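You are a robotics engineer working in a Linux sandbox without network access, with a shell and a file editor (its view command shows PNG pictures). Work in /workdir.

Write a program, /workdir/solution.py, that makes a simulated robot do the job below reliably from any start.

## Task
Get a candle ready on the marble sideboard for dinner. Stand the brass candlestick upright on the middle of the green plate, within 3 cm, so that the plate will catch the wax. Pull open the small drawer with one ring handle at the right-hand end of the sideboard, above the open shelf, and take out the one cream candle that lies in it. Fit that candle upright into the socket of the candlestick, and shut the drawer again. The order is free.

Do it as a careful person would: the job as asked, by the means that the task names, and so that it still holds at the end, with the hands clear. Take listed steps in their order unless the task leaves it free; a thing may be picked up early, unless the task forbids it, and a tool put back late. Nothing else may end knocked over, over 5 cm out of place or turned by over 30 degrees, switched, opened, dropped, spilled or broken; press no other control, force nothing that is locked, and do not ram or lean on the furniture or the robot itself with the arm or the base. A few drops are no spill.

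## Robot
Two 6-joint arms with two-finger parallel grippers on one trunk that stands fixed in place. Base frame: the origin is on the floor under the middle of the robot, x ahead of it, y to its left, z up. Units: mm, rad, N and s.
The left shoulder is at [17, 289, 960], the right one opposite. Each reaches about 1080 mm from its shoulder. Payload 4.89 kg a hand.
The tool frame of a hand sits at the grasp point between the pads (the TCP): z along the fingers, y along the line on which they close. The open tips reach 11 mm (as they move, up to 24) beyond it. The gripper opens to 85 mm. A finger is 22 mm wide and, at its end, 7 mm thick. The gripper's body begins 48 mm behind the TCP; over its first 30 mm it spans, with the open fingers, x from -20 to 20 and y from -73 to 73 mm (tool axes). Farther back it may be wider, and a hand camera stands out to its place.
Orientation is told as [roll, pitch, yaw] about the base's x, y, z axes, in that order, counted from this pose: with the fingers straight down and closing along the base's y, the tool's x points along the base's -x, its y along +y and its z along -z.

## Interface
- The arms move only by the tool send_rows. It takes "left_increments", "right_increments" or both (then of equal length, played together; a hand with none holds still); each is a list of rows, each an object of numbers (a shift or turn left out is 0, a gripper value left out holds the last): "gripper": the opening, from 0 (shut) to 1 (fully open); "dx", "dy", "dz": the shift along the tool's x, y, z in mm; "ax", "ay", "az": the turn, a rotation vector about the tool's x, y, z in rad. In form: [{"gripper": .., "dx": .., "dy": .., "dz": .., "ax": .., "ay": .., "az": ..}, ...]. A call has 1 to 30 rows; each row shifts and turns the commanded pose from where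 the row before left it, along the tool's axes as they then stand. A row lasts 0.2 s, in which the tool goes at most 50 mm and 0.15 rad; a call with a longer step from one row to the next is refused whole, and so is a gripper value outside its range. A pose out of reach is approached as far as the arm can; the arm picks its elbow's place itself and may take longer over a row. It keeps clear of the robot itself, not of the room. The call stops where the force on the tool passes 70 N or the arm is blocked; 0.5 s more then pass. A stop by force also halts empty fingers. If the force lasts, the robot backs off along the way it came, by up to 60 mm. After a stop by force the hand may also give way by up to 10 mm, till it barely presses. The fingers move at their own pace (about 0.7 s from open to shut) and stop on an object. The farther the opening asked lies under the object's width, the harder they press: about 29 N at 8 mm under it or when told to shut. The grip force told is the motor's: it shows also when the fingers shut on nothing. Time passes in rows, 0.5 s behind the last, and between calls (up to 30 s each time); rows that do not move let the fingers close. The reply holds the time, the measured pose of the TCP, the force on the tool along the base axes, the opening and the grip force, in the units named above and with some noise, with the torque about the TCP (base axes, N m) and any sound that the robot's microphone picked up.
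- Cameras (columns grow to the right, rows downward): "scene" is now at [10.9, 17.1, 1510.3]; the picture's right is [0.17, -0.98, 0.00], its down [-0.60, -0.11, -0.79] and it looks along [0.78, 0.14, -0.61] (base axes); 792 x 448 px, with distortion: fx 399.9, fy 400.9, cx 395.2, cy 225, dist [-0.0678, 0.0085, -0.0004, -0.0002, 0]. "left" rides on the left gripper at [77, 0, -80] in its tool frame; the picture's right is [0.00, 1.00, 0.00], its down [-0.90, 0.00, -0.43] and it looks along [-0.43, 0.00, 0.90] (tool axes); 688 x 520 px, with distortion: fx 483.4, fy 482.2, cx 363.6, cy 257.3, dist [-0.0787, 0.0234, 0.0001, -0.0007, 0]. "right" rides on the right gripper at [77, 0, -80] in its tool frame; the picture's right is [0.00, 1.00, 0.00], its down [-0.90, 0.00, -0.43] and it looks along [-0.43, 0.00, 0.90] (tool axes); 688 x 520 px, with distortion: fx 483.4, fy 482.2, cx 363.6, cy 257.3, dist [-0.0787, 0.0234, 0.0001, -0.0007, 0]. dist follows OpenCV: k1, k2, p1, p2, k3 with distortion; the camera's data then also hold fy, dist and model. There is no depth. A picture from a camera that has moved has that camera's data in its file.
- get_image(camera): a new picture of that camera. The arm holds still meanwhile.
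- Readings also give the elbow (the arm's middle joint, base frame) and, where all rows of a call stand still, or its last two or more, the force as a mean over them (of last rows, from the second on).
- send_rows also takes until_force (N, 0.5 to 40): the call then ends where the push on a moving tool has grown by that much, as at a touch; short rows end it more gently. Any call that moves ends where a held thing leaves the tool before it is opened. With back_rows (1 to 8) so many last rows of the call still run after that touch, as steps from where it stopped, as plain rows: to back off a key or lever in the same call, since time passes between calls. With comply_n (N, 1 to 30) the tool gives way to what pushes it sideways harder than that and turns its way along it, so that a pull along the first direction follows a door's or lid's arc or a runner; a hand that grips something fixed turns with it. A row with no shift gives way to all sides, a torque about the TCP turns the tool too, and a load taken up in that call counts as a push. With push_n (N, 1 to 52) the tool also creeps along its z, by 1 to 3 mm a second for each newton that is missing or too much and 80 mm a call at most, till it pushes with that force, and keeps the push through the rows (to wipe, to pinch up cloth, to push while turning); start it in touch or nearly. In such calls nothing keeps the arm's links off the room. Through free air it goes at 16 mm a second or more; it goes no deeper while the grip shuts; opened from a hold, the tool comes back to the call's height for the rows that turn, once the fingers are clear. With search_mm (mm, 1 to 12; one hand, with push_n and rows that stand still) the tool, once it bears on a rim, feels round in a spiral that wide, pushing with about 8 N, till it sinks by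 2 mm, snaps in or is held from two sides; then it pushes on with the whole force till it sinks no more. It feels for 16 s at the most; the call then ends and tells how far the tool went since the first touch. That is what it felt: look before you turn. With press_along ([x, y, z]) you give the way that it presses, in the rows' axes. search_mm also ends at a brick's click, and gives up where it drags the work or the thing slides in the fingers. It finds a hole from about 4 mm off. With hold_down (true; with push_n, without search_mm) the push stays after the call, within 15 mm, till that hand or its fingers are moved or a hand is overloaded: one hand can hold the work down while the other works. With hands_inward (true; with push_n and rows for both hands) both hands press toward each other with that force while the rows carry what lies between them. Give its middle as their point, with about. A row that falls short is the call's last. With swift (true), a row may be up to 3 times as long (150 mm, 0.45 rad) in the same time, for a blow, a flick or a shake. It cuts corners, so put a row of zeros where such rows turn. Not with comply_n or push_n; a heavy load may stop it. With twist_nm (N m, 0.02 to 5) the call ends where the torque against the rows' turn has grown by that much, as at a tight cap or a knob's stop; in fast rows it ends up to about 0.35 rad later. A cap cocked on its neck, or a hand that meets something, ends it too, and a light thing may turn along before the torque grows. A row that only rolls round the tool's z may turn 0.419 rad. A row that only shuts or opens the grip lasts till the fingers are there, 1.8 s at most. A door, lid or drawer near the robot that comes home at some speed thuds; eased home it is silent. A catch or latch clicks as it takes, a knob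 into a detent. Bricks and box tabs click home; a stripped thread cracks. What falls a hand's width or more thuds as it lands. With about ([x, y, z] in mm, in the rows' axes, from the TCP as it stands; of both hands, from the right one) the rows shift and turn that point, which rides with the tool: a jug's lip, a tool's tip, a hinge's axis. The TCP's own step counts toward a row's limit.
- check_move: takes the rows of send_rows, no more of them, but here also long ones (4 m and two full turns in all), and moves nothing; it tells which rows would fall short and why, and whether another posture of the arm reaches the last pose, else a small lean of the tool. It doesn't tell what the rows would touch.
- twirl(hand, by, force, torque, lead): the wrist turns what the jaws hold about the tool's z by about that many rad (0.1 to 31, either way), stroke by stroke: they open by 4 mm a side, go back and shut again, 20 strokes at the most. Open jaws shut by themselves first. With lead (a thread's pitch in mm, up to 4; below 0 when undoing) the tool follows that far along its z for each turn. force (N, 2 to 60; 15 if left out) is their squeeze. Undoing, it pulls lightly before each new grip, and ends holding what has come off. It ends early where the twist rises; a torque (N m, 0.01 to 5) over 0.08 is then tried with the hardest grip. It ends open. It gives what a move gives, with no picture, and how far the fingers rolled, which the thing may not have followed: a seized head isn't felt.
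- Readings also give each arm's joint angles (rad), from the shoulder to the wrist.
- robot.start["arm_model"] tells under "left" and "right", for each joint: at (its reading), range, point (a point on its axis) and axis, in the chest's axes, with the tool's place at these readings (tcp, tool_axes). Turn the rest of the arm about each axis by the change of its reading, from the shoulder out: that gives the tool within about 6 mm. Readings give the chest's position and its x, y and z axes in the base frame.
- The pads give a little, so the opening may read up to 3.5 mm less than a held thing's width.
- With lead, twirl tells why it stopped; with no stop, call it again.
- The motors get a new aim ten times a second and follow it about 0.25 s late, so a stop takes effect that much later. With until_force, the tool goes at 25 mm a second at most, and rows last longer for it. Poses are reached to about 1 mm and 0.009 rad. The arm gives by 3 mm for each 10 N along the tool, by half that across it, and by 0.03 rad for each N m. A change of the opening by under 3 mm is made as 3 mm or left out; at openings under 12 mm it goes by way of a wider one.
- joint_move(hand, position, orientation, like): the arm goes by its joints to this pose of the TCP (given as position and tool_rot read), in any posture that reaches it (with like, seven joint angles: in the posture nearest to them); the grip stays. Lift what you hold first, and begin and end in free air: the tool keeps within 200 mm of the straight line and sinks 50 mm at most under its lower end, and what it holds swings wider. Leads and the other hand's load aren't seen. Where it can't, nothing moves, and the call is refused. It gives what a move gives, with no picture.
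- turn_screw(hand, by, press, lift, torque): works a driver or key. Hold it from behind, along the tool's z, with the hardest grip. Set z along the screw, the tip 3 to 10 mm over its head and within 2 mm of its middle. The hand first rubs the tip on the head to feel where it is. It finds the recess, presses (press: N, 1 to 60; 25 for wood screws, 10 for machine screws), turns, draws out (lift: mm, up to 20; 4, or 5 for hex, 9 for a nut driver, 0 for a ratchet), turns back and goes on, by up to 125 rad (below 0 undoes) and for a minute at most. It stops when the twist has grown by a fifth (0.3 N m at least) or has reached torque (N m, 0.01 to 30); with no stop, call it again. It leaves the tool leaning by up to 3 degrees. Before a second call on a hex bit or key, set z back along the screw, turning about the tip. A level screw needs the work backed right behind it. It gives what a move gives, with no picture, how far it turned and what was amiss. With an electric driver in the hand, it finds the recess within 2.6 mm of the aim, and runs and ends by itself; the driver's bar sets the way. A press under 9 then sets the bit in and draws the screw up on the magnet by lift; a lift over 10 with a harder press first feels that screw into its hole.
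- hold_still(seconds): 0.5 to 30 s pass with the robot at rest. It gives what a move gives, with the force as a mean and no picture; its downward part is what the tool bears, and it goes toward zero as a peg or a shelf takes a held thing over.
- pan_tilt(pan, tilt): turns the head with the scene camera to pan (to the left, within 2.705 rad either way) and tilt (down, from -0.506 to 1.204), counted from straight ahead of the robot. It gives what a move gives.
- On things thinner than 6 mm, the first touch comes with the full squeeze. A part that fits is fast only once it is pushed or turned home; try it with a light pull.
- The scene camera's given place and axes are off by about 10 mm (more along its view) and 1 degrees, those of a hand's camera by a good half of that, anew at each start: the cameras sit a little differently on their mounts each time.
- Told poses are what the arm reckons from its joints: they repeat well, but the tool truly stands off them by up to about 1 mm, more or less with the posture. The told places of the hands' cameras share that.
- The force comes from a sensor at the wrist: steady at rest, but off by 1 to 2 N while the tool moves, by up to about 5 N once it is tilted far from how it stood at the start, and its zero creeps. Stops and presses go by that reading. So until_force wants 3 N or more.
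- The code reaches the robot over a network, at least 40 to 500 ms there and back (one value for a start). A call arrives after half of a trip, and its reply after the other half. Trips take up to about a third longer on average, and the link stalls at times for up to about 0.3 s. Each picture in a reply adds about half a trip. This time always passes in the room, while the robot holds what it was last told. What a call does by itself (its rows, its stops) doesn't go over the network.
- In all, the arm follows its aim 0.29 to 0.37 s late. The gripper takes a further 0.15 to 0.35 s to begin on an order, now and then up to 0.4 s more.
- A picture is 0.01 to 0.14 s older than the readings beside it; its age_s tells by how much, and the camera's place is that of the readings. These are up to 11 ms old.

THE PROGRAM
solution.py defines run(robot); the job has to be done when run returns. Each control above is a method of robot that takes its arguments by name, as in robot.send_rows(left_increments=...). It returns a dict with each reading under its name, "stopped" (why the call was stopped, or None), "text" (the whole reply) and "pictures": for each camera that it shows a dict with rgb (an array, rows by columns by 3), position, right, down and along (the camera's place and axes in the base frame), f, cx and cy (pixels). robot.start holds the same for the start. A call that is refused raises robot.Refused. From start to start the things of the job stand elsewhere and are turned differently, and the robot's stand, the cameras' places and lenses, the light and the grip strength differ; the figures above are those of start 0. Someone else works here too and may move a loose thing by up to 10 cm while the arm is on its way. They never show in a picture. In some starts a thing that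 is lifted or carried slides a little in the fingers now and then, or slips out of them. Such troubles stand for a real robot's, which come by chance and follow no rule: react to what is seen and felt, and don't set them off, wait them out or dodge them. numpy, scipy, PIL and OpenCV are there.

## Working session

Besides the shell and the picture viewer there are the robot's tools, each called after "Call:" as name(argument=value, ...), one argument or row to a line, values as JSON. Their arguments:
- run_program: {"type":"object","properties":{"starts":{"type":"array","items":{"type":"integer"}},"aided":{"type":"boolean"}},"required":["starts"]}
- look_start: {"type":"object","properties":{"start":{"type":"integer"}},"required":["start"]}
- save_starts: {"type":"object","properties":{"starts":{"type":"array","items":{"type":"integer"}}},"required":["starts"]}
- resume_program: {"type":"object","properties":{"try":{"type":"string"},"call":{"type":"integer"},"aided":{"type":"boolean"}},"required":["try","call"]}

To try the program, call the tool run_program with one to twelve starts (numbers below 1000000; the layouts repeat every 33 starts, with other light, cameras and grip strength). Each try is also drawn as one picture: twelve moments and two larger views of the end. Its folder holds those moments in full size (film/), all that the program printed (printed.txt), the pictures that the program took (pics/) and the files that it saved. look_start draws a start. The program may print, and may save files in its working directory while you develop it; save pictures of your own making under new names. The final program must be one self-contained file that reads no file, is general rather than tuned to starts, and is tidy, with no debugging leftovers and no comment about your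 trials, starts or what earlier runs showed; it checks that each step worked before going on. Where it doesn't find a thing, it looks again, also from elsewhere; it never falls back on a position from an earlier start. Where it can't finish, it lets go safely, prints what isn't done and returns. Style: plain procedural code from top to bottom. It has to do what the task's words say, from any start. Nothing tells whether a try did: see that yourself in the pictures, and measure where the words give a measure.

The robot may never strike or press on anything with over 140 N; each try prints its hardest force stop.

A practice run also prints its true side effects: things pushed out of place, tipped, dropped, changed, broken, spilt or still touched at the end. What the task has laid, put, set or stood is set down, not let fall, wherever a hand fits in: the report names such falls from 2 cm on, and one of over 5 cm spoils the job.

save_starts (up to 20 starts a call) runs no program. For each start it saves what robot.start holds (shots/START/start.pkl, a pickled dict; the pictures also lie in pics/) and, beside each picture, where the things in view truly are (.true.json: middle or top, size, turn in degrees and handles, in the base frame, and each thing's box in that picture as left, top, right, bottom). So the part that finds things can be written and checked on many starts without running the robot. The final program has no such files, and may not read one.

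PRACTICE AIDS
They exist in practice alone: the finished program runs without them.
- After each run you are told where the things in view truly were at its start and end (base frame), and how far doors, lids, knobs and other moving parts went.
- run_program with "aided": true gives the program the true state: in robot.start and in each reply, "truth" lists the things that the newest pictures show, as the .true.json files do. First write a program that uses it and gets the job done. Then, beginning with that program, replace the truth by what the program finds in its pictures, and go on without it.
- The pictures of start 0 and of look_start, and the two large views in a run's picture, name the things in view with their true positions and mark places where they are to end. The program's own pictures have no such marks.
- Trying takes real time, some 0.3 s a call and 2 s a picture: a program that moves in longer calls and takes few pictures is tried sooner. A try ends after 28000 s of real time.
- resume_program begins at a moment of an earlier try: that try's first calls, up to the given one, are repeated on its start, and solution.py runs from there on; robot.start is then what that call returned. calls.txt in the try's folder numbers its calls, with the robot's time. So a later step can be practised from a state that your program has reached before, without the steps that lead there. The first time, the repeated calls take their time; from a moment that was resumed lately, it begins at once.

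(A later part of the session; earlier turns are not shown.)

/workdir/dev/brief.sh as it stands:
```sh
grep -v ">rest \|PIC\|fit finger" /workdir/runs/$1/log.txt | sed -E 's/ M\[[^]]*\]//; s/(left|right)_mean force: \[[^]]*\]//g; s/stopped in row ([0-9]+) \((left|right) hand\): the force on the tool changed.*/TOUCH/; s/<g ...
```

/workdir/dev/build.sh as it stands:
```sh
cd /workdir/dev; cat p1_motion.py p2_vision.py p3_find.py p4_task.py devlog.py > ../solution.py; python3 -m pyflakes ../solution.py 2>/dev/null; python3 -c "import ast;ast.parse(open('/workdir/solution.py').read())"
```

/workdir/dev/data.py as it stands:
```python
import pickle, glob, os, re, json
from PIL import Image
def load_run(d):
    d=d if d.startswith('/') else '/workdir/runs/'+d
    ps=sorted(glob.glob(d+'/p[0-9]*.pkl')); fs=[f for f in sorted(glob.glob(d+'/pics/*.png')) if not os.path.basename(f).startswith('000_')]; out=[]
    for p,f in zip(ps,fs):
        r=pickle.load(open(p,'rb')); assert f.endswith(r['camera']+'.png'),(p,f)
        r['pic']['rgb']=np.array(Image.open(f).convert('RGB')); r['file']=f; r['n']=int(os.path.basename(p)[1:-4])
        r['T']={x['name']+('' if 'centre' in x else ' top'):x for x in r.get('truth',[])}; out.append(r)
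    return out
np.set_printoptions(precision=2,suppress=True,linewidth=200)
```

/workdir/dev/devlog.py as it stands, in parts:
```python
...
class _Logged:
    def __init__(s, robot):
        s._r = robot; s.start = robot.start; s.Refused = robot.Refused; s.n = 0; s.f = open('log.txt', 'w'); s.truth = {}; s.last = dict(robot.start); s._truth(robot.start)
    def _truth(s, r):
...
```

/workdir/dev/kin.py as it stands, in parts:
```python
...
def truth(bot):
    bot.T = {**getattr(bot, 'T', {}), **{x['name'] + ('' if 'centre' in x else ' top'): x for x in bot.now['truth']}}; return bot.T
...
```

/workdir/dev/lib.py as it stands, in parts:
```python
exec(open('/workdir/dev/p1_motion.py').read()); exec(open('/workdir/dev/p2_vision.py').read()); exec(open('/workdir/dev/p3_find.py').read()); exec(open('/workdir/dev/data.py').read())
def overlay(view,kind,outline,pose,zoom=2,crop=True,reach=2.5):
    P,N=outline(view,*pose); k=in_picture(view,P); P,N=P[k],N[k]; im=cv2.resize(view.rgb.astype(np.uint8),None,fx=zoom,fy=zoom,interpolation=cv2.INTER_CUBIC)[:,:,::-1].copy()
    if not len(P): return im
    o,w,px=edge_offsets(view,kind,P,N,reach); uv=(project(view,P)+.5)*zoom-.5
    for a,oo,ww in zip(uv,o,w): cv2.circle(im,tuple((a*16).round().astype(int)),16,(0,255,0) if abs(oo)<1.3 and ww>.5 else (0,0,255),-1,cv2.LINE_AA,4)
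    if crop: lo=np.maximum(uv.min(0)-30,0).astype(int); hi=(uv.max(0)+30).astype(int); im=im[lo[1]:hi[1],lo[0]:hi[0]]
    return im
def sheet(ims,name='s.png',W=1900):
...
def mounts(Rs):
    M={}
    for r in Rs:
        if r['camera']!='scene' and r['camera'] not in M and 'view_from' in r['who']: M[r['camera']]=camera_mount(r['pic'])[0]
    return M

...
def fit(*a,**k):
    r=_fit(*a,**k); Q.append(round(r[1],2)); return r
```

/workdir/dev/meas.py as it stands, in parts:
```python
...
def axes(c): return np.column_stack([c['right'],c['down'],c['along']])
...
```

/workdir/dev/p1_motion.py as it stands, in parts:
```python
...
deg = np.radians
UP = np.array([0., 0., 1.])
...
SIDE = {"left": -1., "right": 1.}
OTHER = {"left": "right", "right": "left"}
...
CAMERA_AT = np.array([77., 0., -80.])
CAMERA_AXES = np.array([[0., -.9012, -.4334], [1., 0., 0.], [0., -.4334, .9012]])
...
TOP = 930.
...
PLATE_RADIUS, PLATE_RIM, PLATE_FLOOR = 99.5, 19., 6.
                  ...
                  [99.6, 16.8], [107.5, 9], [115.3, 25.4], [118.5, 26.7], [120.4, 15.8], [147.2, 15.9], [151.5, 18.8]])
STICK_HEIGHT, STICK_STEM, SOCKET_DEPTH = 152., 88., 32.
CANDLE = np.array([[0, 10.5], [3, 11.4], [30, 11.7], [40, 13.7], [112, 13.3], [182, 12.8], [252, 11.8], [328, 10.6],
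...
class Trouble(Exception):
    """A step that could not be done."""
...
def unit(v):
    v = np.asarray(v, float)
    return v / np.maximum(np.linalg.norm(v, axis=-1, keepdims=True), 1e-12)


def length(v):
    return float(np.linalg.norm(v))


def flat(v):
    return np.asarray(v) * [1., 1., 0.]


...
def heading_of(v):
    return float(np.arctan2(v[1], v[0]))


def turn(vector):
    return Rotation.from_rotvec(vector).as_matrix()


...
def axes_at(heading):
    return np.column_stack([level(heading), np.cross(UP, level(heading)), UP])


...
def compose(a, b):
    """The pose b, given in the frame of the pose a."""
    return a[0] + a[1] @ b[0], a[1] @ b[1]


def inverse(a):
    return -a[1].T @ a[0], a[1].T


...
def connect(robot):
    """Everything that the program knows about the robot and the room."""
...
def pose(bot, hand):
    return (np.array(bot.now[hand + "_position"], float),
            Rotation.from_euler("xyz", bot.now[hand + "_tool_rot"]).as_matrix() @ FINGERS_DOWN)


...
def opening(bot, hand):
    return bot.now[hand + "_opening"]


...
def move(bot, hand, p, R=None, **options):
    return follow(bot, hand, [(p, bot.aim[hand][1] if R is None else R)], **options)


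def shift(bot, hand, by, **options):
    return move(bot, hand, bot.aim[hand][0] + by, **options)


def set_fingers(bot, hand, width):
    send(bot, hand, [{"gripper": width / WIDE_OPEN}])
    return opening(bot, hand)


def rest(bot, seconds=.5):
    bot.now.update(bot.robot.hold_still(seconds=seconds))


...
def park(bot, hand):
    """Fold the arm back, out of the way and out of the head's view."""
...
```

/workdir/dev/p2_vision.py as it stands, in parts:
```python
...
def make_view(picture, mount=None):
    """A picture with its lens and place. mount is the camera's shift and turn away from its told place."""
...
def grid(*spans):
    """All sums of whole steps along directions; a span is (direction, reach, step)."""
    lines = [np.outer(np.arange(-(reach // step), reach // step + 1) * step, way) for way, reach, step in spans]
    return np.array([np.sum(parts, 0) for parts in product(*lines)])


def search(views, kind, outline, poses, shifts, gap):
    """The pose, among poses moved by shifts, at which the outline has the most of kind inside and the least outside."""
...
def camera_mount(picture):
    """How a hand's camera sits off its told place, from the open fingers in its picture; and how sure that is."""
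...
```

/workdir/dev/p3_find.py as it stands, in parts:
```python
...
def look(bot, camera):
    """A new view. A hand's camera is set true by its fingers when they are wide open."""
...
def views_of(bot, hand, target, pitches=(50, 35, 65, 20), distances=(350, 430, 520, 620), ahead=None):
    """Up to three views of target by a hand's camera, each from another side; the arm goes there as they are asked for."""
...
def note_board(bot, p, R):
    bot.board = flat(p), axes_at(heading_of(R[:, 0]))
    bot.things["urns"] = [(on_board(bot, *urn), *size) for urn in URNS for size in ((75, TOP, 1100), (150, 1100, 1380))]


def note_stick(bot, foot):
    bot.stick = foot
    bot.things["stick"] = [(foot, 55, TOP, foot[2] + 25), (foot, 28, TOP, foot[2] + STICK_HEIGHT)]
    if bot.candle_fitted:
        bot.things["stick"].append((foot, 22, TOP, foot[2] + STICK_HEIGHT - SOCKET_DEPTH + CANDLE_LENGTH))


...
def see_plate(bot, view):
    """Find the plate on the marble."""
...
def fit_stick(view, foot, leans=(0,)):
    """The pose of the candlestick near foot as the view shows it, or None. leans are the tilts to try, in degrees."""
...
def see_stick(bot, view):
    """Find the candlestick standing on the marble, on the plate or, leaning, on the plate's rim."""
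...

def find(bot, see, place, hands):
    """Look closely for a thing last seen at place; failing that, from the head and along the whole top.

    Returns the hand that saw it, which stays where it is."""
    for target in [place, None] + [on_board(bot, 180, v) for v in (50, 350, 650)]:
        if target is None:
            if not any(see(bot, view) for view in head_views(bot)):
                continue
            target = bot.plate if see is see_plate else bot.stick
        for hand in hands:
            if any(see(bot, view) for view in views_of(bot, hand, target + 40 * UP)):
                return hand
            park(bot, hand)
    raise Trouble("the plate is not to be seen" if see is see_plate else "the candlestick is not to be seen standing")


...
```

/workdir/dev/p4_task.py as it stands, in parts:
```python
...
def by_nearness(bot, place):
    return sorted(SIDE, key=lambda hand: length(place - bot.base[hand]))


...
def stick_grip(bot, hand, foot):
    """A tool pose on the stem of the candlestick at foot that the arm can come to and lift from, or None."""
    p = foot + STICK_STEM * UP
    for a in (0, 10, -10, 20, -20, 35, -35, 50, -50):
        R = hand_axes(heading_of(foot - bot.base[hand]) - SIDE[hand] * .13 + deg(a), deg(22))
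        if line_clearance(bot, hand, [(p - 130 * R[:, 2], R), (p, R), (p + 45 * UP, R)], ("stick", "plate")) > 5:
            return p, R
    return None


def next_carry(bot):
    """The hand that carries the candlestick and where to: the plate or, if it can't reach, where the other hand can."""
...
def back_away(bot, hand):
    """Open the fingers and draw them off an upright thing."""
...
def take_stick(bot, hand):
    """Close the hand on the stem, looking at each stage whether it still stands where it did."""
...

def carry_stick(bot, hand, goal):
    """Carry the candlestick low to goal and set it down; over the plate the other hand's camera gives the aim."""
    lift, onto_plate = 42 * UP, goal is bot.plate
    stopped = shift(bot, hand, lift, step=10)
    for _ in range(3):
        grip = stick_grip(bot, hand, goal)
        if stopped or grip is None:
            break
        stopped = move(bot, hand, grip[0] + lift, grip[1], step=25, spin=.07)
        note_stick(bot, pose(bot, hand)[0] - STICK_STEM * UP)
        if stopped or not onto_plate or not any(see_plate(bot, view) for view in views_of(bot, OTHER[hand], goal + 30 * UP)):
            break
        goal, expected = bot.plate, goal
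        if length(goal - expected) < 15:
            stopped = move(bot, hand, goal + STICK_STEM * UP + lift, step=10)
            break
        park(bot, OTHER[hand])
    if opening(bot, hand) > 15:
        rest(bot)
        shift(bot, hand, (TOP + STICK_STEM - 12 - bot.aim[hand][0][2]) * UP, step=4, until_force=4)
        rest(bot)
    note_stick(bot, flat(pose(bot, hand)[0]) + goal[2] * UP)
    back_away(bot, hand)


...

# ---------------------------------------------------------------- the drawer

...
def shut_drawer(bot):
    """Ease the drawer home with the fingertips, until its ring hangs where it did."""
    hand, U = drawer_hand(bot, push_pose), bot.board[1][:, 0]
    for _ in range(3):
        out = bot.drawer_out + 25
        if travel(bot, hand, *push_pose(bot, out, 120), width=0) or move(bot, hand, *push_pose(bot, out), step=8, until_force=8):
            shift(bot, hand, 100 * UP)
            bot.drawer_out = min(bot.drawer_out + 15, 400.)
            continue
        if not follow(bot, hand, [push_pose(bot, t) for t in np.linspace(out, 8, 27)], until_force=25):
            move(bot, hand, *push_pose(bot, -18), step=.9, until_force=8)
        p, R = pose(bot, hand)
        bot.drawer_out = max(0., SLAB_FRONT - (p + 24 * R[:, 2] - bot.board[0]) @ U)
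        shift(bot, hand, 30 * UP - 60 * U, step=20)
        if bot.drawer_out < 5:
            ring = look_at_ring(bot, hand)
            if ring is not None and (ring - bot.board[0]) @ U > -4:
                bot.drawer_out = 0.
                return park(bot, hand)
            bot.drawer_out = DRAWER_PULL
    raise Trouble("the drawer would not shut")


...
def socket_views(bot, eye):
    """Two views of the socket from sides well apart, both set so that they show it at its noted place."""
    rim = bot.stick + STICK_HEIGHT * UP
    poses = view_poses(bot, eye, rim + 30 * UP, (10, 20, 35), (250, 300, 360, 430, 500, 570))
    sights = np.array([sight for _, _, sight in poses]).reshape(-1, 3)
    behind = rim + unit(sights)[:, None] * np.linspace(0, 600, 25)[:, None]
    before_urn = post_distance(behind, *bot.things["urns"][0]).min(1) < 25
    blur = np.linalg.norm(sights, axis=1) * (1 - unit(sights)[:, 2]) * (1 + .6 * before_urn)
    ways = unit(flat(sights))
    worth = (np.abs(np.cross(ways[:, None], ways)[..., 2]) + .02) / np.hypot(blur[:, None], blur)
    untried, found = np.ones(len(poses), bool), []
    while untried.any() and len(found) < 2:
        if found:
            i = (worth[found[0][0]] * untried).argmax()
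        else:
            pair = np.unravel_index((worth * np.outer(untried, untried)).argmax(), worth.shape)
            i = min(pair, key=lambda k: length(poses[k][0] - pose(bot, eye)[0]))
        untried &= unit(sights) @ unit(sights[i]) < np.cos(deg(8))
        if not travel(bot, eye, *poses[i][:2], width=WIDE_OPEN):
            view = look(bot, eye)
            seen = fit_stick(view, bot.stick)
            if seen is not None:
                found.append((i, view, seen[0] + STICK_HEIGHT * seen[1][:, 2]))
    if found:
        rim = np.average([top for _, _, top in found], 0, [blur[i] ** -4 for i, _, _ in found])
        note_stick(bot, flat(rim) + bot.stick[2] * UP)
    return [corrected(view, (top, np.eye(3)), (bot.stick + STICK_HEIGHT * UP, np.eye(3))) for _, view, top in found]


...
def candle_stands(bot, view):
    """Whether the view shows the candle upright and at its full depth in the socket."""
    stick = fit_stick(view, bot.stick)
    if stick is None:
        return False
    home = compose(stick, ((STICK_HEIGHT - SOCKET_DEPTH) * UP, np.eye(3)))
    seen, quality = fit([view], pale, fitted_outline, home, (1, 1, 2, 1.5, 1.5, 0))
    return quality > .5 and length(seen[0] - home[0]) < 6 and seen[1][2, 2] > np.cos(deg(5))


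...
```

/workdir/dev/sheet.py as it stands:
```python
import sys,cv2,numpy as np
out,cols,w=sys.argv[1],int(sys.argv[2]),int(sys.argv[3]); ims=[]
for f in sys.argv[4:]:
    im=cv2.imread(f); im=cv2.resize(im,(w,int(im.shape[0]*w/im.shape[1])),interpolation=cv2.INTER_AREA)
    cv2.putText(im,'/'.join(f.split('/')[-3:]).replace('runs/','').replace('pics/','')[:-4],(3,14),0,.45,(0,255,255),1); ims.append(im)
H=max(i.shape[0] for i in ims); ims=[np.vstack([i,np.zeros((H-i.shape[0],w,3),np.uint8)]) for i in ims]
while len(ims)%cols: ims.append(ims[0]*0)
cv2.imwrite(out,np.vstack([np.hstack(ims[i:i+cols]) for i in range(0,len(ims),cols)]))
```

```bash
cd /workdir; sh dev/brief.sh 011_start2 | sed -n '/take_stick/,/open_drawer/p' | cut -c1-140 | head -60; sh dev/brief.sh 011_start2 | grep -B3 -A1 "fit fitted";  sh dev/brief.sh 011_start18 | grep "carry_stick" | head -3; sh dev/brief.sh 011_start16 | grep -A3 "shut_drawer>travel"
```

```text
19 stand_stick>take_stick>travel t49 l [918.1, 288.2, 1066.8] F[1.2, -1.6, -5.7] op85.1/0.0  
   # fit stick 0.89 [1037.96  288.5   930.18] err [-1.8  -1.47  0.18]
22 stand_stick>take_stick>move t53 l [982.6, 288.1, 1040.3] F[0.5, -1.0, -5.8] op85.1/0.0  
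   # fit stick 0.75 [1038.6   288.25  930.39] err [-1.28 -1.75  0.39]
25 stand_stick>take_stick>move t59 l [1038.6, 287.2, 1017.6] F[0.1, -0.8, -6.1] op85.1/0.1 {'until_force': 6} 
27 stand_stick>take_stick>set_fingers t62 l [1038.6, 288.0, 1017.7] F[-0.2, 0.8, -5.5] op25.7/29.6   
28 stand_stick>carry_stick>shift>move t64 l [1039.3, 287.6, 1059.3] F[1.1, -1.1, -12.6] op25.7/29.8  
29 stand_stick>carry_stick>move t68 l [879.2, 2.0, 1059.2] F[1.6, -0.5, -11.8] op25.7/29.9  
31 stand_stick>carry_stick>shift>move t72 l [879.0, 2.5, 1050.2] F[1.0, -1.4, -8.6] op25.7/30.0 {'until_force': 4} TOUCH
33 stand_stick>carry_stick>back_away>set_fingers t75 l [878.6, 2.3, 1050.2] F[1.3, -0.9, -5.6] op84.8/0.1   
34 stand_stick>carry_stick>back_away t77 l [765.8, 42.7, 1098.7] F[1.9, -1.5, -5.6] op84.8/0.1  
35 stand_stick>park>travel t82 l [343.8, 422.2, 1121.4] F[0.8, 0.0, -0.5] op84.8/0.0  
36 stand_stick>find>views_of>travel t87 r [825.6, -232.0, 1185.9] F[-1.2, 1.0, 0.6] op85.1/0.0  
   # fit plate 1.0 [ 953.31 -201.95  930.59] err [ 1.31 -0.95  0.59]
   # fit stick 0.94 [893.35  12.93 929.65] err [ 1.29 -0.85 -0.35]
41 stand_stick>park>travel t96 r [342.8, -421.6, 1115.6] F[0.5, 0.7, 0.2] op85.1/0.0  
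42 stand_stick>take_stick>travel t101 r [778.5, -26.7, 1067.7] F[-5.6, 2.6, -1.3] op85.1/0.0  
   # fit stick 0.73 [891.68  12.54 931.18] err [-0.04 -1.45  1.17]
45 stand_stick>take_stick>move t105 r [838.1, -4.9, 1040.4] F[-5.6, 3.3, -0.6] op85.1/0.0  
   # fit stick 0.66 [892.19  12.93 930.93] err [ 0.51 -1.03  0.93]
48 stand_stick>take_stick>move t111 r [891.3, 15.0, 1019.3] F[-6.3, 3.0, -1.1] op85.1/0.1 {'until_force': 6} 
50 stand_stick>take_stick>set_fingers t114 r [891.4, 14.6, 1019.4] F[-5.8, 2.0, -0.7] op25.1/30.1   
51 stand_stick>carry_stick>shift>move t116 r [891.1, 15.0, 1060.2] F[-5.4, 3.4, -7.6] op25.1/30.0  
52 stand_stick>carry_stick>move t119 r [953.0, -199.5, 1066.2] F[-6.4, 2.7, -6.5] op25.1/29.7  
53 stand_stick>carry_stick>views_of>travel t127 l [826.5, -74.6, 1134.9] F[0.2, -0.1, -2.1] op84.8/0.1  
   # fit plate 0.84 [ 951.81 -203.14  929.45] err [-0.19 -2.14 -0.55]
56 stand_stick>carry_stick>move t130 r [951.5, -201.0, 1066.6] F[-6.1, 2.6, -6.5] op25.1/30.0  
58 stand_stick>carry_stick>shift>move t134 r [951.0, -200.8, 1029.5] F[-6.9, 3.7, -3.7] op25.1/29.7 {'until_force': 4} TOUCH
60 stand_stick>carry_stick>back_away>set_fingers t138 r [951.4, -200.8, 1029.7] F[-6.4, 2.9, 0.0] op85.1/0.1   
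61 stand_stick>carry_stick>back_away t140 r [831.7, -214.3, 1078.1] F[-6.4, 3.4, -0.9] op85.1/0.0  
62 stand_stick>park>travel t144 r [342.7, -419.1, 1121.2] F[0.7, 0.1, -0.1] op85.1/0.0  
63 stand_stick>find>views_of>travel t149 r [825.8, -232.4, 1187.1] F[-1.4, 0.5, -0.4] op85.1/0.0  
   # fit plate 0.9 [ 953.45 -201.99  931.03] err [ 1.45 -0.99  1.03]
   # fit stick 0.89 [ 951.79 -201.83  937.15] err [ 0.73 -1.78  1.15]
68 stand_stick>park>travel t160 l [342.6, 421.8, 1119.5] F[0.8, 0.5, 0.4] op84.8/0.1  
69 stand_stick>park>travel t164 r [343.7, -418.3, 1121.7] F[0.5, 0.2, 0.0] op85.1/0.0  
70 open_drawer>look_at_ring>travel t169 r [728.0, -197.6, 860.7] F[-5.3, 2.1, 0.3] op85.1/0.1  
130 fit_candle>park>travel t296 r [342.0, -419.7, 1120.0] F[0.6, 1.1, -0.1] op85.1/0.1  
131 fit_candle>views_of>travel t298 l [750.1, -60.6, 1198.8] F[2.2, -1.1, -3.6] op84.8/0.0  
   # fit stick 0.82 [ 949.93 -201.91  935.41] err [-0.85 -2.13 -0.6 ]
   # fit fitted 1.0 [ 949.83 -201.38 1055.9 ] err 
134 fit_candle>views_of>travel t301 l [809.9, -1.2, 1198.0] F[2.0, -1.4, -3.3] op84.8/0.0  
   # fit stick 0.82 [ 949.7  -201.14  935.72] err [-1.36 -1.3  -0.28]
   # fit fitted 0.99 [ 949.23 -200.18 1057.02] err 
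137 fit_candle>views_of>travel t306 l [714.0, -138.5, 1198.3] F[1.1, -1.1, -4.7] op84.8/0.1  
   # fit stick 0.83 [ 950.36 -202.25  935.62] err [-0.36 -2.36 -0.38]
   # fit fitted 0.69 [ 950.6  -201.73 1055.75] err 
140 fit_candle>park>travel t314 l [343.5, 421.7, 1115.8] F[1.4, -0.6, 0.7] op84.8/0.1  
24 stand_stick>carry_stick>shift>move t52 l [969.5, 430.0, 1059.9] F[-0.7, -0.8, -9.9] op26.4/35.9  
25 stand_stick>carry_stick>move t56 l [842.1, 238.8, 1066.2] F[-0.3, -0.3, -9.4] op26.4/35.8  
26 stand_stick>carry_stick>views_of>travel t62 r [726.0, 100.2, 1133.6] F[-0.9, 1.0, 0.7] op85.2/0.0  
109 shut_drawer>travel t230 l [256.6, 150.4, 981.0] F[-0.7, -1.9, 1.2] op0.0/25.4  
110 shut_drawer>move t236 l [255.7, 149.5, 861.1] F[-0.5, -1.9, 1.4] op0.0/26.3 {'until_force': 8} 
111 shut_drawer t252 l [529.2, 423.2, 848.4] F[-6.2, -10.7, 6.0] op0.0/22.0 {'until_force': 25} 
112 shut_drawer>move t257 l [538.4, 432.7, 847.7] F[-4.7, -6.9, 5.8] op0.0/23.6 {'until_force': 8} TOUCH
```

```bash
cd /workdir; cp solution.py dev/sol_keep.py; cat > solution.py <<'E'
def run(robot):
    for c in ('left','scene'):
        r=robot.get_image(camera=c)
        print([(x['name'],x.get('centre'),x.get('tilt'),x.get('foot_top_z')) for x in r['truth'] if 'brass' in x['name']])
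    r=robot.hold_still(seconds=.5); print(r['left_position'],r['left_opening'],r['left_ft_force'])
E
cd dev; python3 - <<'E'
exec(open('lib.py').read())
Rs=load_run('011_start2'); M={}
for r in Rs:
    c=r['camera']
    if c=='left' and c not in M: M[c]=camera_mount(r['pic'])[0]
    if r['n'] in (133,136,139):
        v=make_view(r['pic'],M[c]); stick=fit_stick(v,np.array([951,-200,936.])); home=compose(stick,(120*UP,np.eye(3)))
        seen,q=fit([v],pale,fitted_outline,home,(1,1,2,1.5,1.5,0)); print(q,seen[0]-home[0],np.degrees(seen[1][:2,2]),np.degrees(stick[1][:2,2]))
E
sed -n 28,32p ../runs/011_start2/calls.txt | cut -c1-150
```

```text
1.0 [-0.45  0.88  0.5 ] [-4.42  3.28] [ 0.16 -0.16]
0.9906832298136646 [-0.37  1.23  1.3 ] [-4.26  6.5 ] [-0.05 -0.13]
0.6946107784431138 [-0.16  0.7   0.1 ] [-1.59  0.39] [ 0.18 -0.07]
28 64.5 s send_rows
29 68.3 s send_rows
30 69.7 s hold_still
31 71.5 s send_rows
32 72.9 s hold_still
```

Call:
resume_program(
  try="011_start2",
  call=30,
  aided=true,
)

```text
start 2: the program ran to its end; ended at 72 s after 3 calls; force stops 0; side effects: candlestick is still touched; picture: runs/012_start2/film.png
truly, at the start (base frame, mm): candle drawer middle [1034.0, -195.0, 818.0], slid to 0.0 (shut 0.0, open 400.0); brass candlestick middle [1040.0, 290.0, 1006.0], turned -104.0 degrees; side plate top [952.0, -201.0, 936.0], turned -47.0 degrees
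truly, at the end (base frame, mm): candle drawer middle [1034.0, -195.0, 818.0], slid to 0.0 (shut 0.0, open 400.0); brass candlestick middle [885.0, 1.0, 1029.0], turned -126.0 degrees; side plate top [952.0, -201.0, 936.0], turned -47.0 degrees; candlestick socket top [900.0, -4.0, 1070.0], turned -126.0 degrees; side plate middle [952.0, -201.0, 940.0], turned -47.0 degrees; silk marigold middle [1129.0, 76.0, 1181.0], turned -90.0 degrees; silk marigold middle [1134.0, 23.0, 1182.0], turned -90.0 degrees; silk daisy middle [1131.0, 123.0, 1181.0], turned -90.0 degrees; candle drawer ring middle [802.0, -195.0, 832.0], turned to 0.0 degrees (shut 0.0, open 120.0); silk marigold middle [1128.0, 50.0, 1208.0], turned -90.0 degrees; silk marigold middle [1163.0, -10.0, 1182.0], turned -90.0 degrees; slim gilt urn middle [1215.0, 72.0, 1064.0], turned -90.0 degrees; silk marigold middle [1142.0, 123.0, 1219.0], turned -90.0 degrees; silver drawer ring middle [802.0, 265.0, 832.0], turned to 0.0 degrees (shut 0.0, open 120.0); silk daisy middle [1153.0, 14.0, 1224.0], turned -90.0 degrees; silk marigold middle [1166.0, 150.0, 1181.0], turned -90.0 degrees
truly, parts that move: candle drawer slides from 0 (shut) to 400 (open) mm: 0 at the start, 0 to 0 on the way, 0 at the end; candle drawer ring turns from 0 (shut) to 120 (open) degrees: 0 at the start, 0 to 0 on the way, 0 at the end; silver drawer ring turns from 0 (shut) to 120 (open) degrees: 0 at the start, 0 to 0 on the way, 0 at the end; drawer key turns from 0 (shut) to 90 (open) degrees: -0 at the start, -0 to -0 on the way, -0 at the end; silver drawer slides from 0 (shut) to 400 (open) mm: 0 at the start, 0 to 0 on the way, 0 at the end
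[('brass candlestick', [885.0, 1.0, 1029.0], 21, [934.0, 1123.0])]
[('brass candlestick', [885.0, 1.0, 1029.0], 21, [934.0, 1123.0])]
[879.3, 2.2, 1059.0] 25.7 [1.7, -0.4, -11.7]
```

```bash
cd /workdir; cp dev/sol_keep.py solution.py; ls runs/012_start2/pics; python3 dev/sheet.py dev/s.png 3 640 $(ls runs/012_start2/pics/*.png | tail -2) $(ls runs/011_start2/pics/*.png | sed -n 9,9p); grep "^2[5-9] \|^3[0-3] " runs/011_start2/log.txt | cut -c1-170
```

```text
043_left.json
043_left.png
044_scene.json
044_scene.png
25 stand_stick>take_stick>move t59 l [1038.6, 287.2, 1017.6] F[0.1, -0.8, -6.1] M[0.02, -0.81, 0.11] op85.1/0.1 {'until_force': 6} 
26 stand_stick>take_stick>rest t60 l [1038.6, 287.3, 1017.4] F[-0.1, -0.9, -6.2] M[0.01, -0.82, 0.14] op85.1/0.1 {'seconds': 0.5} left_mean force: [-0.04, -0.87, -6.19] r
27 stand_stick>take_stick>set_fingers t62 l [1038.6, 288.0, 1017.7] F[-0.2, 0.8, -5.5] M[0.15, -0.8, 0.19] op25.7/29.6  left_mean force: [-0.05, -0.27, -5.95] right_mean 
28 stand_stick>carry_stick>shift>move t64 l [1039.3, 287.6, 1059.3] F[1.1, -1.1, -12.6] M[0.04, -0.78, 0.16] op25.7/29.8  
29 stand_stick>carry_stick>move t68 l [879.2, 2.0, 1059.2] F[1.6, -0.5, -11.8] M[-0.23, -0.65, 0.02] op25.7/29.9  
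30 stand_stick>carry_stick>rest t70 l [879.3, 2.3, 1059.0] F[1.7, -0.5, -11.7] M[-0.22, -0.64, 0.01] op25.7/30.2 {'seconds': 0.5} left_mean force: [1.61, -0.53, -11.76] r
31 stand_stick>carry_stick>shift>move t72 l [879.0, 2.5, 1050.2] F[1.0, -1.4, -8.6] M[-0.23, -0.83, 0.18] op25.7/30.0 {'until_force': 4} stopped in row 5 (left hand): the
32 stand_stick>carry_stick>rest t73 l [879.1, 2.5, 1050.2] F[1.3, -1.5, -10.1] M[-0.22, -0.81, 0.18] op25.7/30.8 {'seconds': 0.5} left_mean force: [1.19, -1.57, -9.64] ri
33 stand_stick>carry_stick>back_away>set_fingers t75 l [878.6, 2.3, 1050.2] F[1.3, -0.9, -5.6] M[-0.23, -0.62, 0.09] op84.8/0.1  left_mean force: [1.35, -0.98, -7.88] rig
```

View /workdir/dev/s.png

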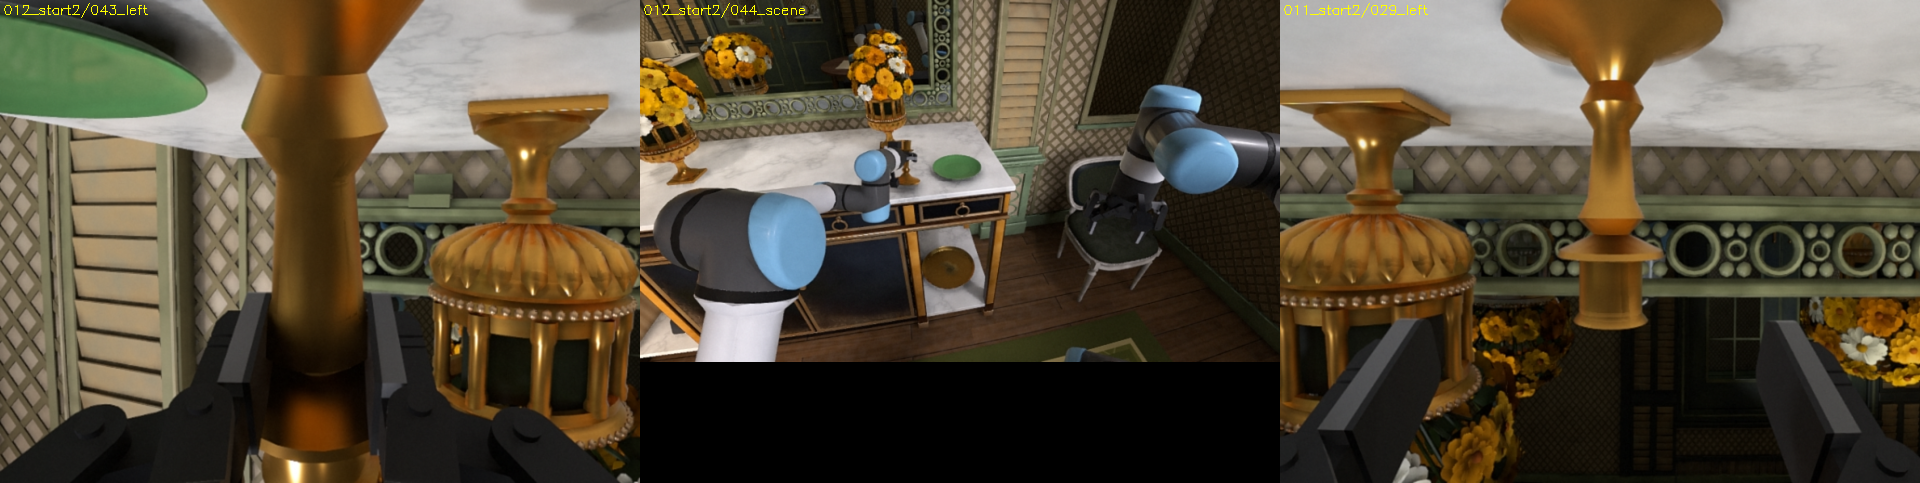

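```bash
cd /workdir/dev; python3 - <<'E'
s=open('p3_find.py').read()
a=s.index('def find(bot')
s=s[:a]+'''def see_held_stick(view, tool):
    """The pose of the candlestick in a hand at the pose tool, or None. It may have slid down and swivelled between the pads."""
    p, R = tool
    poses = [(p - (STICK_STEM + 10) * Q[:, 2], Q) for Q in [turn(R[:, 1] * deg(a)) for a in range(-9, 31, 3)]]
    rough = search([view], brass, stick_outline, poses, grid((UP, 20, 2), (unit(flat(R[:, 2])), 12, 3), (R[:, 1], 2, 1)), 1.5)
    seen, quality = fit([view], brass, stick_outline, rough, (2, 2, 2, 1, 1, 0))
    return seen if quality > .35 else None


'''+s[a:]
open('p3_find.py','w').write(s)
E
cat > t13.py <<'E'
exec(open('lib.py').read())
ims=[]
def one(tag,pic,m,tool,T):
    v=make_view(pic,m); seen=see_held_stick(v,tool)
    if seen is None: print(tag,'none',Q[-1]); return
    print(tag,Q[-1],'tilt',np.degrees(seen[1][:2,2]),'true',T['tilt'],'err',seen[0]+76*seen[1][:,2]-T['centre']); ims.append(overlay(v,brass,stick_outline,seen,zoom=1))
Rs=load_run('011_start2'); m=[camera_mount(r['pic'])[0] for r in Rs if r['camera']=='left'][0]
pic=json.load(open('../runs/012_start2/pics/043_left.json')); pic['rgb']=np.array(Image.open('../runs/012_start2/pics/043_left.png').convert('RGB')); pic.setdefault('f',pic.get('fx')); v=make_view(pic)
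one('tilted',pic,m,compose((v.at,v.axes),inverse((CAMERA_AT,CAMERA_AXES))),dict(tilt=21,centre=[885,1,1029]))
for d in ['009_start15','009_start1','009_start4','009_start5','009_start7','009_start21','008_start15']:
    Rs=load_run(d); M=mounts(Rs)
    for r in Rs:
        c=r['camera']
        if 'carry' in r['who'] and r[c+'_opening']<40 and r[c+'_position'][2]>1035: one(d+' %d'%r['n'],r['pic'],M[c],pose(Record(now=r),c),r['T']['brass candlestick'])
sheet(ims[:1]+ims[1::3])
E
python3 t13.py
```

```text
tilted 0.46 tilt [21.2 -7.6] true 21 err [-2.5  -1.17 -0.21]
009_start15 22 0.53 tilt [-0.48 -0.66] true 0 err [1.95 0.13 1.53]
009_start15 24 0.5 tilt [0.87 0.15] true 0 err [4.51 0.45 0.83]
009_start1 20 0.49 tilt [3.76 0.43] true 0 err [ 5.79  2.   -0.31]
009_start1 22 0.43 tilt [ 0.79 -0.82] true 0 err [ 8.11 -0.84 -0.07]
009_start4 20 0.59 tilt [ 0.91 -0.08] true 0 err [ 1.94  2.1  -0.59]
009_start4 22 0.55 tilt [-1.38  0.66] true 0 err [-0.02  2.16 -0.96]
009_start5 20 0.73 tilt [-4.85  0.06] true 0 err [-3.62 -0.31  2.51]
009_start5 22 0.56 tilt [ 0.65 -0.26] true 0 err [ 1.5  -0.95  1.52]
009_start7 20 0.54 tilt [-0.2  -0.07] true 0 err [2.76 1.81 0.71]
009_start7 22 0.57 tilt [-0.12  0.25] true 0 err [2.02 0.89 0.47]
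009_start21 20 0.62 tilt [-1.48 -2.35] true 0 err [-2.94 -4.54  0.96]
009_start21 22 0.63 tilt [-3.74 -1.  ] true 0 err [-3.03 -1.94  1.82]
008_start15 24 0.57 tilt [ 7.62 10.92] true 10 err [ 3.06  1.54 -0.85]
008_start15 26 0.54 tilt [7.94 3.79] true 11 err [ 0.22 -0.65  0.87]Traceback (most recent call last):
  File "/workdir/dev/t13.py", line 14, in <module>
    if 'carry' in r['who'] and r[c+'_opening']<40 and r[c+'_position'][2]>1035: one(d+' %d'%r['n'],r['pic'],M[c],pose(Record(now=r),c),r['T']['brass candlestick'])
                               ~^^^^^^^^^^^^^^
KeyError: 'scene_opening'
```

View /workdir/dev/s.png

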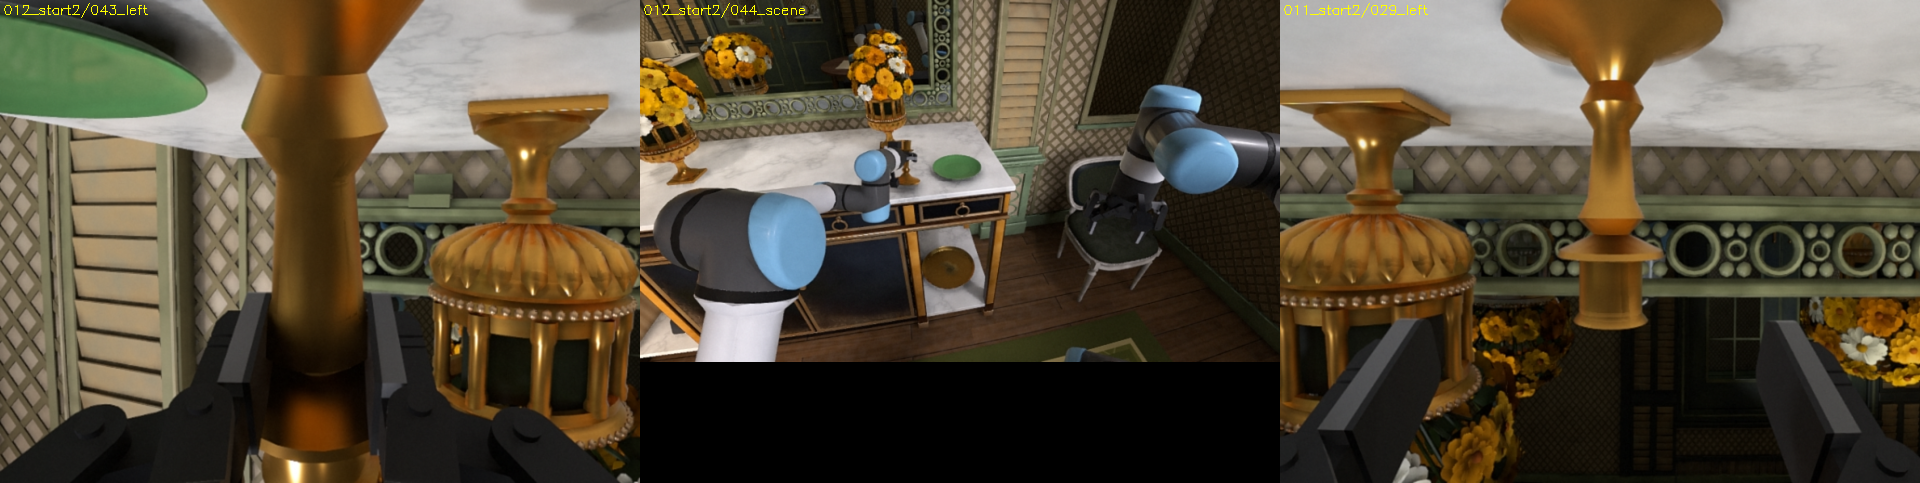

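```bash
cd /workdir/dev; python3 - <<'E'
s=open('p1_motion.py').read()
s=s.replace("STICK_HEIGHT, STICK_STEM, SOCKET_DEPTH = 152., 88., 32.","STICK_HEIGHT, STICK_FOOT, STICK_STEM, SOCKET_DEPTH = 152., 53., 88., 32.")
open('p1_motion.py','w').write(s)
s=open('p4_task.py').read()
a=s.index('def carry_stick('); b=s.index('# ---------------------------------------------------------------- the drawer')
s=s[:a]+'''def set_stick_down(bot, hand, goal):
    """Lower the candlestick onto goal. If it has swivelled in the fingers, it lands on the far edge of its foot
    and is then eased upright in a loose grip."""
    seen = see_held_stick(look(bot, hand), pose(bot, hand))
    p, R = bot.aim[hand]
    ahead = unit(flat(R[:, 2]))
    swivelled = seen is not None and seen[1][:, 2] @ ahead > np.sin(deg(7))
    edge = seen[0] + STICK_FOOT * np.cross(R[:, 1], seen[1][:, 2]) if swivelled else p + STICK_FOOT * ahead
    shift(bot, hand, flat(goal + STICK_FOOT * ahead - edge), step=10)
    rest(bot)
    shift(bot, hand, (TOP + STICK_STEM - 12 - p[2]) * UP, step=4, until_force=4)
    if swivelled:
        set_fingers(bot, hand, 35)
        move(bot, hand, goal + STICK_STEM * UP, step=3)
    rest(bot)


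def carry_stick(bot, hand, goal):
    """Carry the candlestick low to goal; over the plate the other hand's camera gives the aim. True if it was set down."""
    height, onto_plate = (TOP + STICK_STEM + 56) * UP, goal is bot.plate
    stopped = move(bot, hand, flat(bot.aim[hand][0]) + height, step=10)
    for _ in range(3):
        grip = stick_grip(bot, hand, goal)
        stopped = stopped or grip is None or move(bot, hand, flat(goal) + height, grip[1], step=25, spin=.07)
        note_stick(bot, pose(bot, hand)[0] - STICK_STEM * UP)
        if stopped or not onto_plate or not any(see_plate(bot, view) for view in views_of(bot, OTHER[hand], goal + 30 * UP)):
            break
        goal, expected = bot.plate, goal
        if length(goal - expected) < 15:
            break
        park(bot, OTHER[hand])
    if stopped:
        goal = flat(pose(bot, hand)[0]) + goal[2] * UP
    if opening(bot, hand) > 15:
        set_stick_down(bot, hand, goal)
    held = opening(bot, hand) > 15
    note_stick(bot, goal)
    back_away(bot, hand)
    return held


def stand_stick(bot, tolerance=8.):
    """Bring the candlestick onto the middle of the plate, until it has been set down and a close look shows it there."""
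    set_down = True
    for attempt in range(9):
        eye = find(bot, see_plate, bot.plate, by_nearness(bot, bot.plate))
        if not see_stick(bot, look(bot, eye)):
            park(bot, eye)
            find(bot, see_stick, bot.stick, by_nearness(bot, bot.stick))
        for hand in SIDE:
            park(bot, hand)
        if set_down and length(flat(bot.stick - bot.plate)) < min(tolerance + 2 * attempt, 24):
            return
        hand, goal = next_carry(bot)
        if take_stick(bot, hand):
            set_down = carry_stick(bot, hand, goal)
        park(bot, hand)
    raise Trouble("the candlestick would not come to stand on the middle of the plate")


'''+s[b:]
s=s.replace("(p + 45 * UP, R)], (\"stick\", \"plate\"))","(p + 56 * UP, R)], (\"stick\", \"plate\"))")
s=s.replace("step=.9, until_force=8)","step=.9, until_force=15)")
s=s.replace("(ring - bot.board[0]) @ U > -4:","(ring - bot.board[0]) @ U > -3:")
s=s.replace('''    return quality > .5 and length(seen[0] - home[0]) < 6 and seen[1][2, 2] > np.cos(deg(5))''',
'''    return quality > .5 and length(seen[0] - home[0]) < 6 and abs(seen[1][:, 2] @ view.axes[:, 0]) < np.sin(deg(5))''')
s=s.replace('''    untried, found = np.ones(len(poses), bool), []
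    while untried.any() and len(found) < 2:
''','''    untried, found = np.ones(len(poses), bool), []
    for _ in range(5):
        if len(found) == 2 or not untried.any():
            break
''')
open('p4_task.py','w').write(s)
E
cat > harness.py <<'E'

import pickle as _pk, glob as _gl
def rebuild(robot, run_dir, call):
    """bot as it was in an aided dev run"""
    from PIL import Image
    n=int(run_dir.split('start')[1]); s=_pk.load(open('/workdir/shots/%d/start.pkl'%(n%33),'rb'))
    robot.start={**s,**{k:v for k,v in robot.start.items() if k not in ('pictures',)}}
    d='/workdir/runs/'+run_dir; ps=sorted(_gl.glob(d+'/p[0-9]*.pkl')); fs=[f for f in sorted(_gl.glob(d+'/pics/*.png')) if '/000_' not in f]
    now=robot.hold_still(seconds=.5); robot.start.update(now); bot=connect(robot); T={}
    for hand in SIDE: bot.base[hand]=connect(Record(start=s)).base[hand]
    for p,f in zip(ps,fs):
        r=_pk.load(open(p,'rb')); c=r['camera']
        if int(p[-7:-4])>call: break
        T.update({x['name']+('' if 'centre' in x else ' top'):x for x in r.get('truth',[])})
        if c!='scene' and r[c+'_opening']>84 and bot.mount_quality[c]<.93:
            r['pic']['rgb']=np.array(Image.open(f).convert('RGB')); m,q=camera_mount(r['pic'])
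            if q>bot.mount_quality[c]: bot.mount[c],bot.mount_quality[c]=m,q
    D=T['candle drawer']; U=-unit(D['axis']); note_board(bot,np.array(D['handles'][0])+U*D['now'],axes_at(heading_of(U))); bot.drawer_out=D['now']
    bot.plate=np.array(T['side plate top']['top']); bot.things['plate']=[(bot.plate,PLATE_RADIUS,TOP,TOP+PLATE_RIM)]; bot.clutter=0.
    b=T['brass candlestick']; note_stick(bot,np.array([*b['centre'][:2],b['foot_top_z'][0]]))
    return bot
def tell(bot,name,cam='scene'):
    bot.robot.get_image(camera=cam); x=bot.robot.truth[name]; print(name,x['centre'],x['tilt'])
E
cat > h1.py <<'E'
def run(robot):
    bot=rebuild(robot,'011_start2',30); goal=np.array([879.,2,930])
    shift(bot,'left',14*UP,step=5); set_stick_down(bot,'left',goal); tell(bot,'brass candlestick','left'); back_away(bot,'left'); tell(bot,'brass candlestick','left')
E
cat p1_motion.py p2_vision.py p3_find.py p4_task.py harness.py h1.py devlog.py > ../solution.py
```

```text
(no output)
```

Call:
resume_program(
  try="011_start2",
  call=30,
  aided=true,
)

```text
start 2: the program crashed; ended at 71 s after 1 calls; force stops 0; side effects: candlestick is still touched; picture: runs/013_start2/film.png
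truly, at the start (base frame, mm): candle drawer middle [1034.0, -195.0, 818.0], slid to 0.0 (shut 0.0, open 400.0); brass candlestick middle [1040.0, 290.0, 1006.0], turned -104.0 degrees; side plate top [952.0, -201.0, 936.0], turned -47.0 degrees
truly, at the end (base frame, mm): candle drawer middle [1034.0, -195.0, 818.0], slid to 0.0 (shut 0.0, open 400.0); brass candlestick middle [885.0, 1.0, 1029.0], turned -126.0 degrees; side plate top [952.0, -201.0, 936.0], turned -47.0 degrees; candlestick socket top [900.0, -4.0, 1070.0], turned -126.0 degrees; side plate middle [952.0, -201.0, 940.0], turned -47.0 degrees; silk marigold middle [1129.0, 76.0, 1181.0], turned -90.0 degrees; silk marigold middle [1134.0, 23.0, 1182.0], turned -90.0 degrees; silk daisy middle [1131.0, 123.0, 1181.0], turned -90.0 degrees; candle drawer ring middle [802.0, -195.0, 832.0], turned to 0.0 degrees (shut 0.0, open 120.0); silk marigold middle [1128.0, 50.0, 1208.0], turned -90.0 degrees; silk marigold middle [1163.0, -10.0, 1182.0], turned -90.0 degrees; slim gilt urn middle [1215.0, 72.0, 1064.0], turned -90.0 degrees; silk marigold middle [1142.0, 123.0, 1219.0], turned -90.0 degrees; silver drawer ring middle [802.0, 265.0, 832.0], turned to 0.0 degrees (shut 0.0, open 120.0); silk daisy middle [1153.0, 14.0, 1224.0], turned -90.0 degrees; silk marigold middle [1166.0, 150.0, 1181.0], turned -90.0 degrees
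truly, parts that move: candle drawer slides from 0 (shut) to 400 (open) mm: 0 at the start, 0 to 0 on the way, 0 at the end; candle drawer ring turns from 0 (shut) to 120 (open) degrees: 0 at the start, 0 to 0 on the way, 0 at the end; silver drawer ring turns from 0 (shut) to 120 (open) degrees: 0 at the start, 0 to 0 on the way, 0 at the end
Traceback (most recent call last):
  File "solution.py", line 1340, in run
    _LOG = _Logged(robot); t = _time.process_time(); _run(_LOG); log('cpu', _time.process_time() - t)
                                                     ~~~~^^^^^^
  File "solution.py", line 1311, in run
    bot=rebuild(robot,'011_start2',30); goal=np.array([879.,2,930])
  File "solution.py", line 1295, in rebuild
    now=robot.hold_still(seconds=.5); robot.start.update(now); bot=connect(robot); T={}
  File "solution.py", line 1332, in call
    s.f.write('%d %s t%.0f %s %s F%s M%s op%s/%s %s %s\n' % (s.n, who, r['t'], h[0], r[h + '_position'], r[h + '_ft_force'], r[h + '_moment'], r[h + '_opening'], r[h + '_grip_force'], {k: v for k, v in kw.items() if 'incr' not in k} or '', ' '.join(extra)))
                                                                               ~^^^
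TypeError: 'function' object is not subscriptable
```

```bash
cd /workdir/dev; sed -i "s/s.n = 0; s.f/s.n = 0; s.h = 'left'; s.f/" devlog.py; wc -l p[1-4]*.py; cat p1_motion.py p2_vision.py p3_find.py p4_task.py harness.py h1.py devlog.py > ../solution.py
```

```text
  372 p1_motion.py
  228 p2_vision.py
  206 p3_find.py
  480 p4_task.py
 1286 total
```

Call:
resume_program(
  try="011_start2",
  call=30,
  aided=true,
)

```text
start 2: the program ran to its end; ended at 94 s after 14 calls; force stops 0; side effects: none; picture: runs/014_start2/film.png
truly, at the start (base frame, mm): candle drawer middle [1034.0, -195.0, 818.0], slid to 0.0 (shut 0.0, open 400.0); brass candlestick middle [1040.0, 290.0, 1006.0], turned -104.0 degrees; side plate top [952.0, -201.0, 936.0], turned -47.0 degrees
truly, at the end (base frame, mm): candle drawer middle [1034.0, -195.0, 818.0], slid to 0.0 (shut 0.0, open 400.0); brass candlestick middle [910.0, -4.0, 1006.0], turned -133.0 degrees; side plate top [952.0, -201.0, 936.0], turned -47.0 degrees; candlestick socket top [910.0, -4.0, 1050.0], turned -133.0 degrees; side plate middle [952.0, -201.0, 940.0], turned -47.0 degrees; candle drawer ring middle [802.0, -195.0, 832.0], turned to 0.0 degrees (shut 0.0, open 120.0); silk marigold middle [1129.0, 76.0, 1181.0], turned -90.0 degrees; silk marigold middle [1134.0, 23.0, 1182.0], turned -90.0 degrees; silk daisy middle [1131.0, 123.0, 1181.0], turned -90.0 degrees; silk marigold middle [1128.0, 50.0, 1208.0], turned -90.0 degrees; silk marigold middle [1142.0, 123.0, 1219.0], turned -90.0 degrees; silk marigold middle [1163.0, -10.0, 1182.0], turned -90.0 degrees; silk marigold middle [1166.0, 150.0, 1181.0], turned -90.0 degrees; silk daisy middle [1153.0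, 14.0, 1224.0], turned -90.0 degrees
truly, parts that move: candle drawer slides from 0 (shut) to 400 (open) mm: 0 at the start, 0 to 0 on the way, 0 at the end; candle drawer ring turns from 0 (shut) to 120 (open) degrees: 0 at the start, 0 to 0 on the way, 0 at the end; silver drawer ring turns from 0 (shut) to 120 (open) degrees: 0 at the start, 0 to 0 on the way, 0 at the end
brass candlestick [910.0, -4.0, 1006.0] 0
brass candlestick [910.0, -4.0, 1006.0] 0
```

```bash
cd /workdir; sed -E 's/(left|right)_mean force: \[[^]]*\]//g' runs/014_start2/log.txt | grep -v finger | cut -c1-170
```

```text
1 rebuild t71 l [879.3, 2.2, 1059.0] F[1.6, -0.6, -11.8] M[-0.22, -0.65, 0.02] op25.7/30.0 {'seconds': 0.5} 
2 shift>move t74 l [879.3, 2.2, 1072.4] F[1.3, -1.3, -12.1] M[-0.23, -0.73, 0.1] op25.7/29.5  
3 set_stick_down>look>rest t76 l [879.3, 2.2, 1072.3] F[1.4, -1.0, -11.9] M[-0.23, -0.7, 0.06] op25.7/29.7 {'seconds': 0.5} 
4 set_stick_down>look PIC left
   # fit stick 0.54 [854.77   9.91 971.98] err [-1.73 -1.42 -0.32]
5 set_stick_down>shift>move t78 l [907.7, -7.2, 1073.0] F[0.5, -0.5, -12.4] M[-0.28, -0.83, 0.05] op25.7/29.6  
6 set_stick_down>rest t79 l [907.6, -7.2, 1072.9] F[0.7, -0.4, -12.4] M[-0.28, -0.79, 0.04] op25.7/29.8 {'seconds': 0.5} 
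7 set_stick_down>shift>move t82 l [907.4, -7.1, 1050.4] F[1.2, -0.7, -9.0] M[-0.25, -0.79, 0.07] op25.7/29.7 {'until_force': 4} stopped in row 8 (left hand): the force on
9 set_stick_down>move t87 l [880.0, 0.6, 1018.9] F[1.2, -1.1, -5.3] M[-0.16, -0.59, 0.1] op35.3/0.1  
10 set_stick_down>rest t88 l [880.0, 0.6, 1018.9] F[1.3, -1.2, -5.2] M[-0.16, -0.59, 0.11] op35.3/0.1 {'seconds': 0.5} 
11 tell PIC left
13 back_away t93 l [766.1, 42.0, 1067.1] F[1.3, -1.2, -6.5] M[-0.23, -0.73, 0.12] op85.1/0.0  
14 tell PIC left
   # cpu 2.12
```

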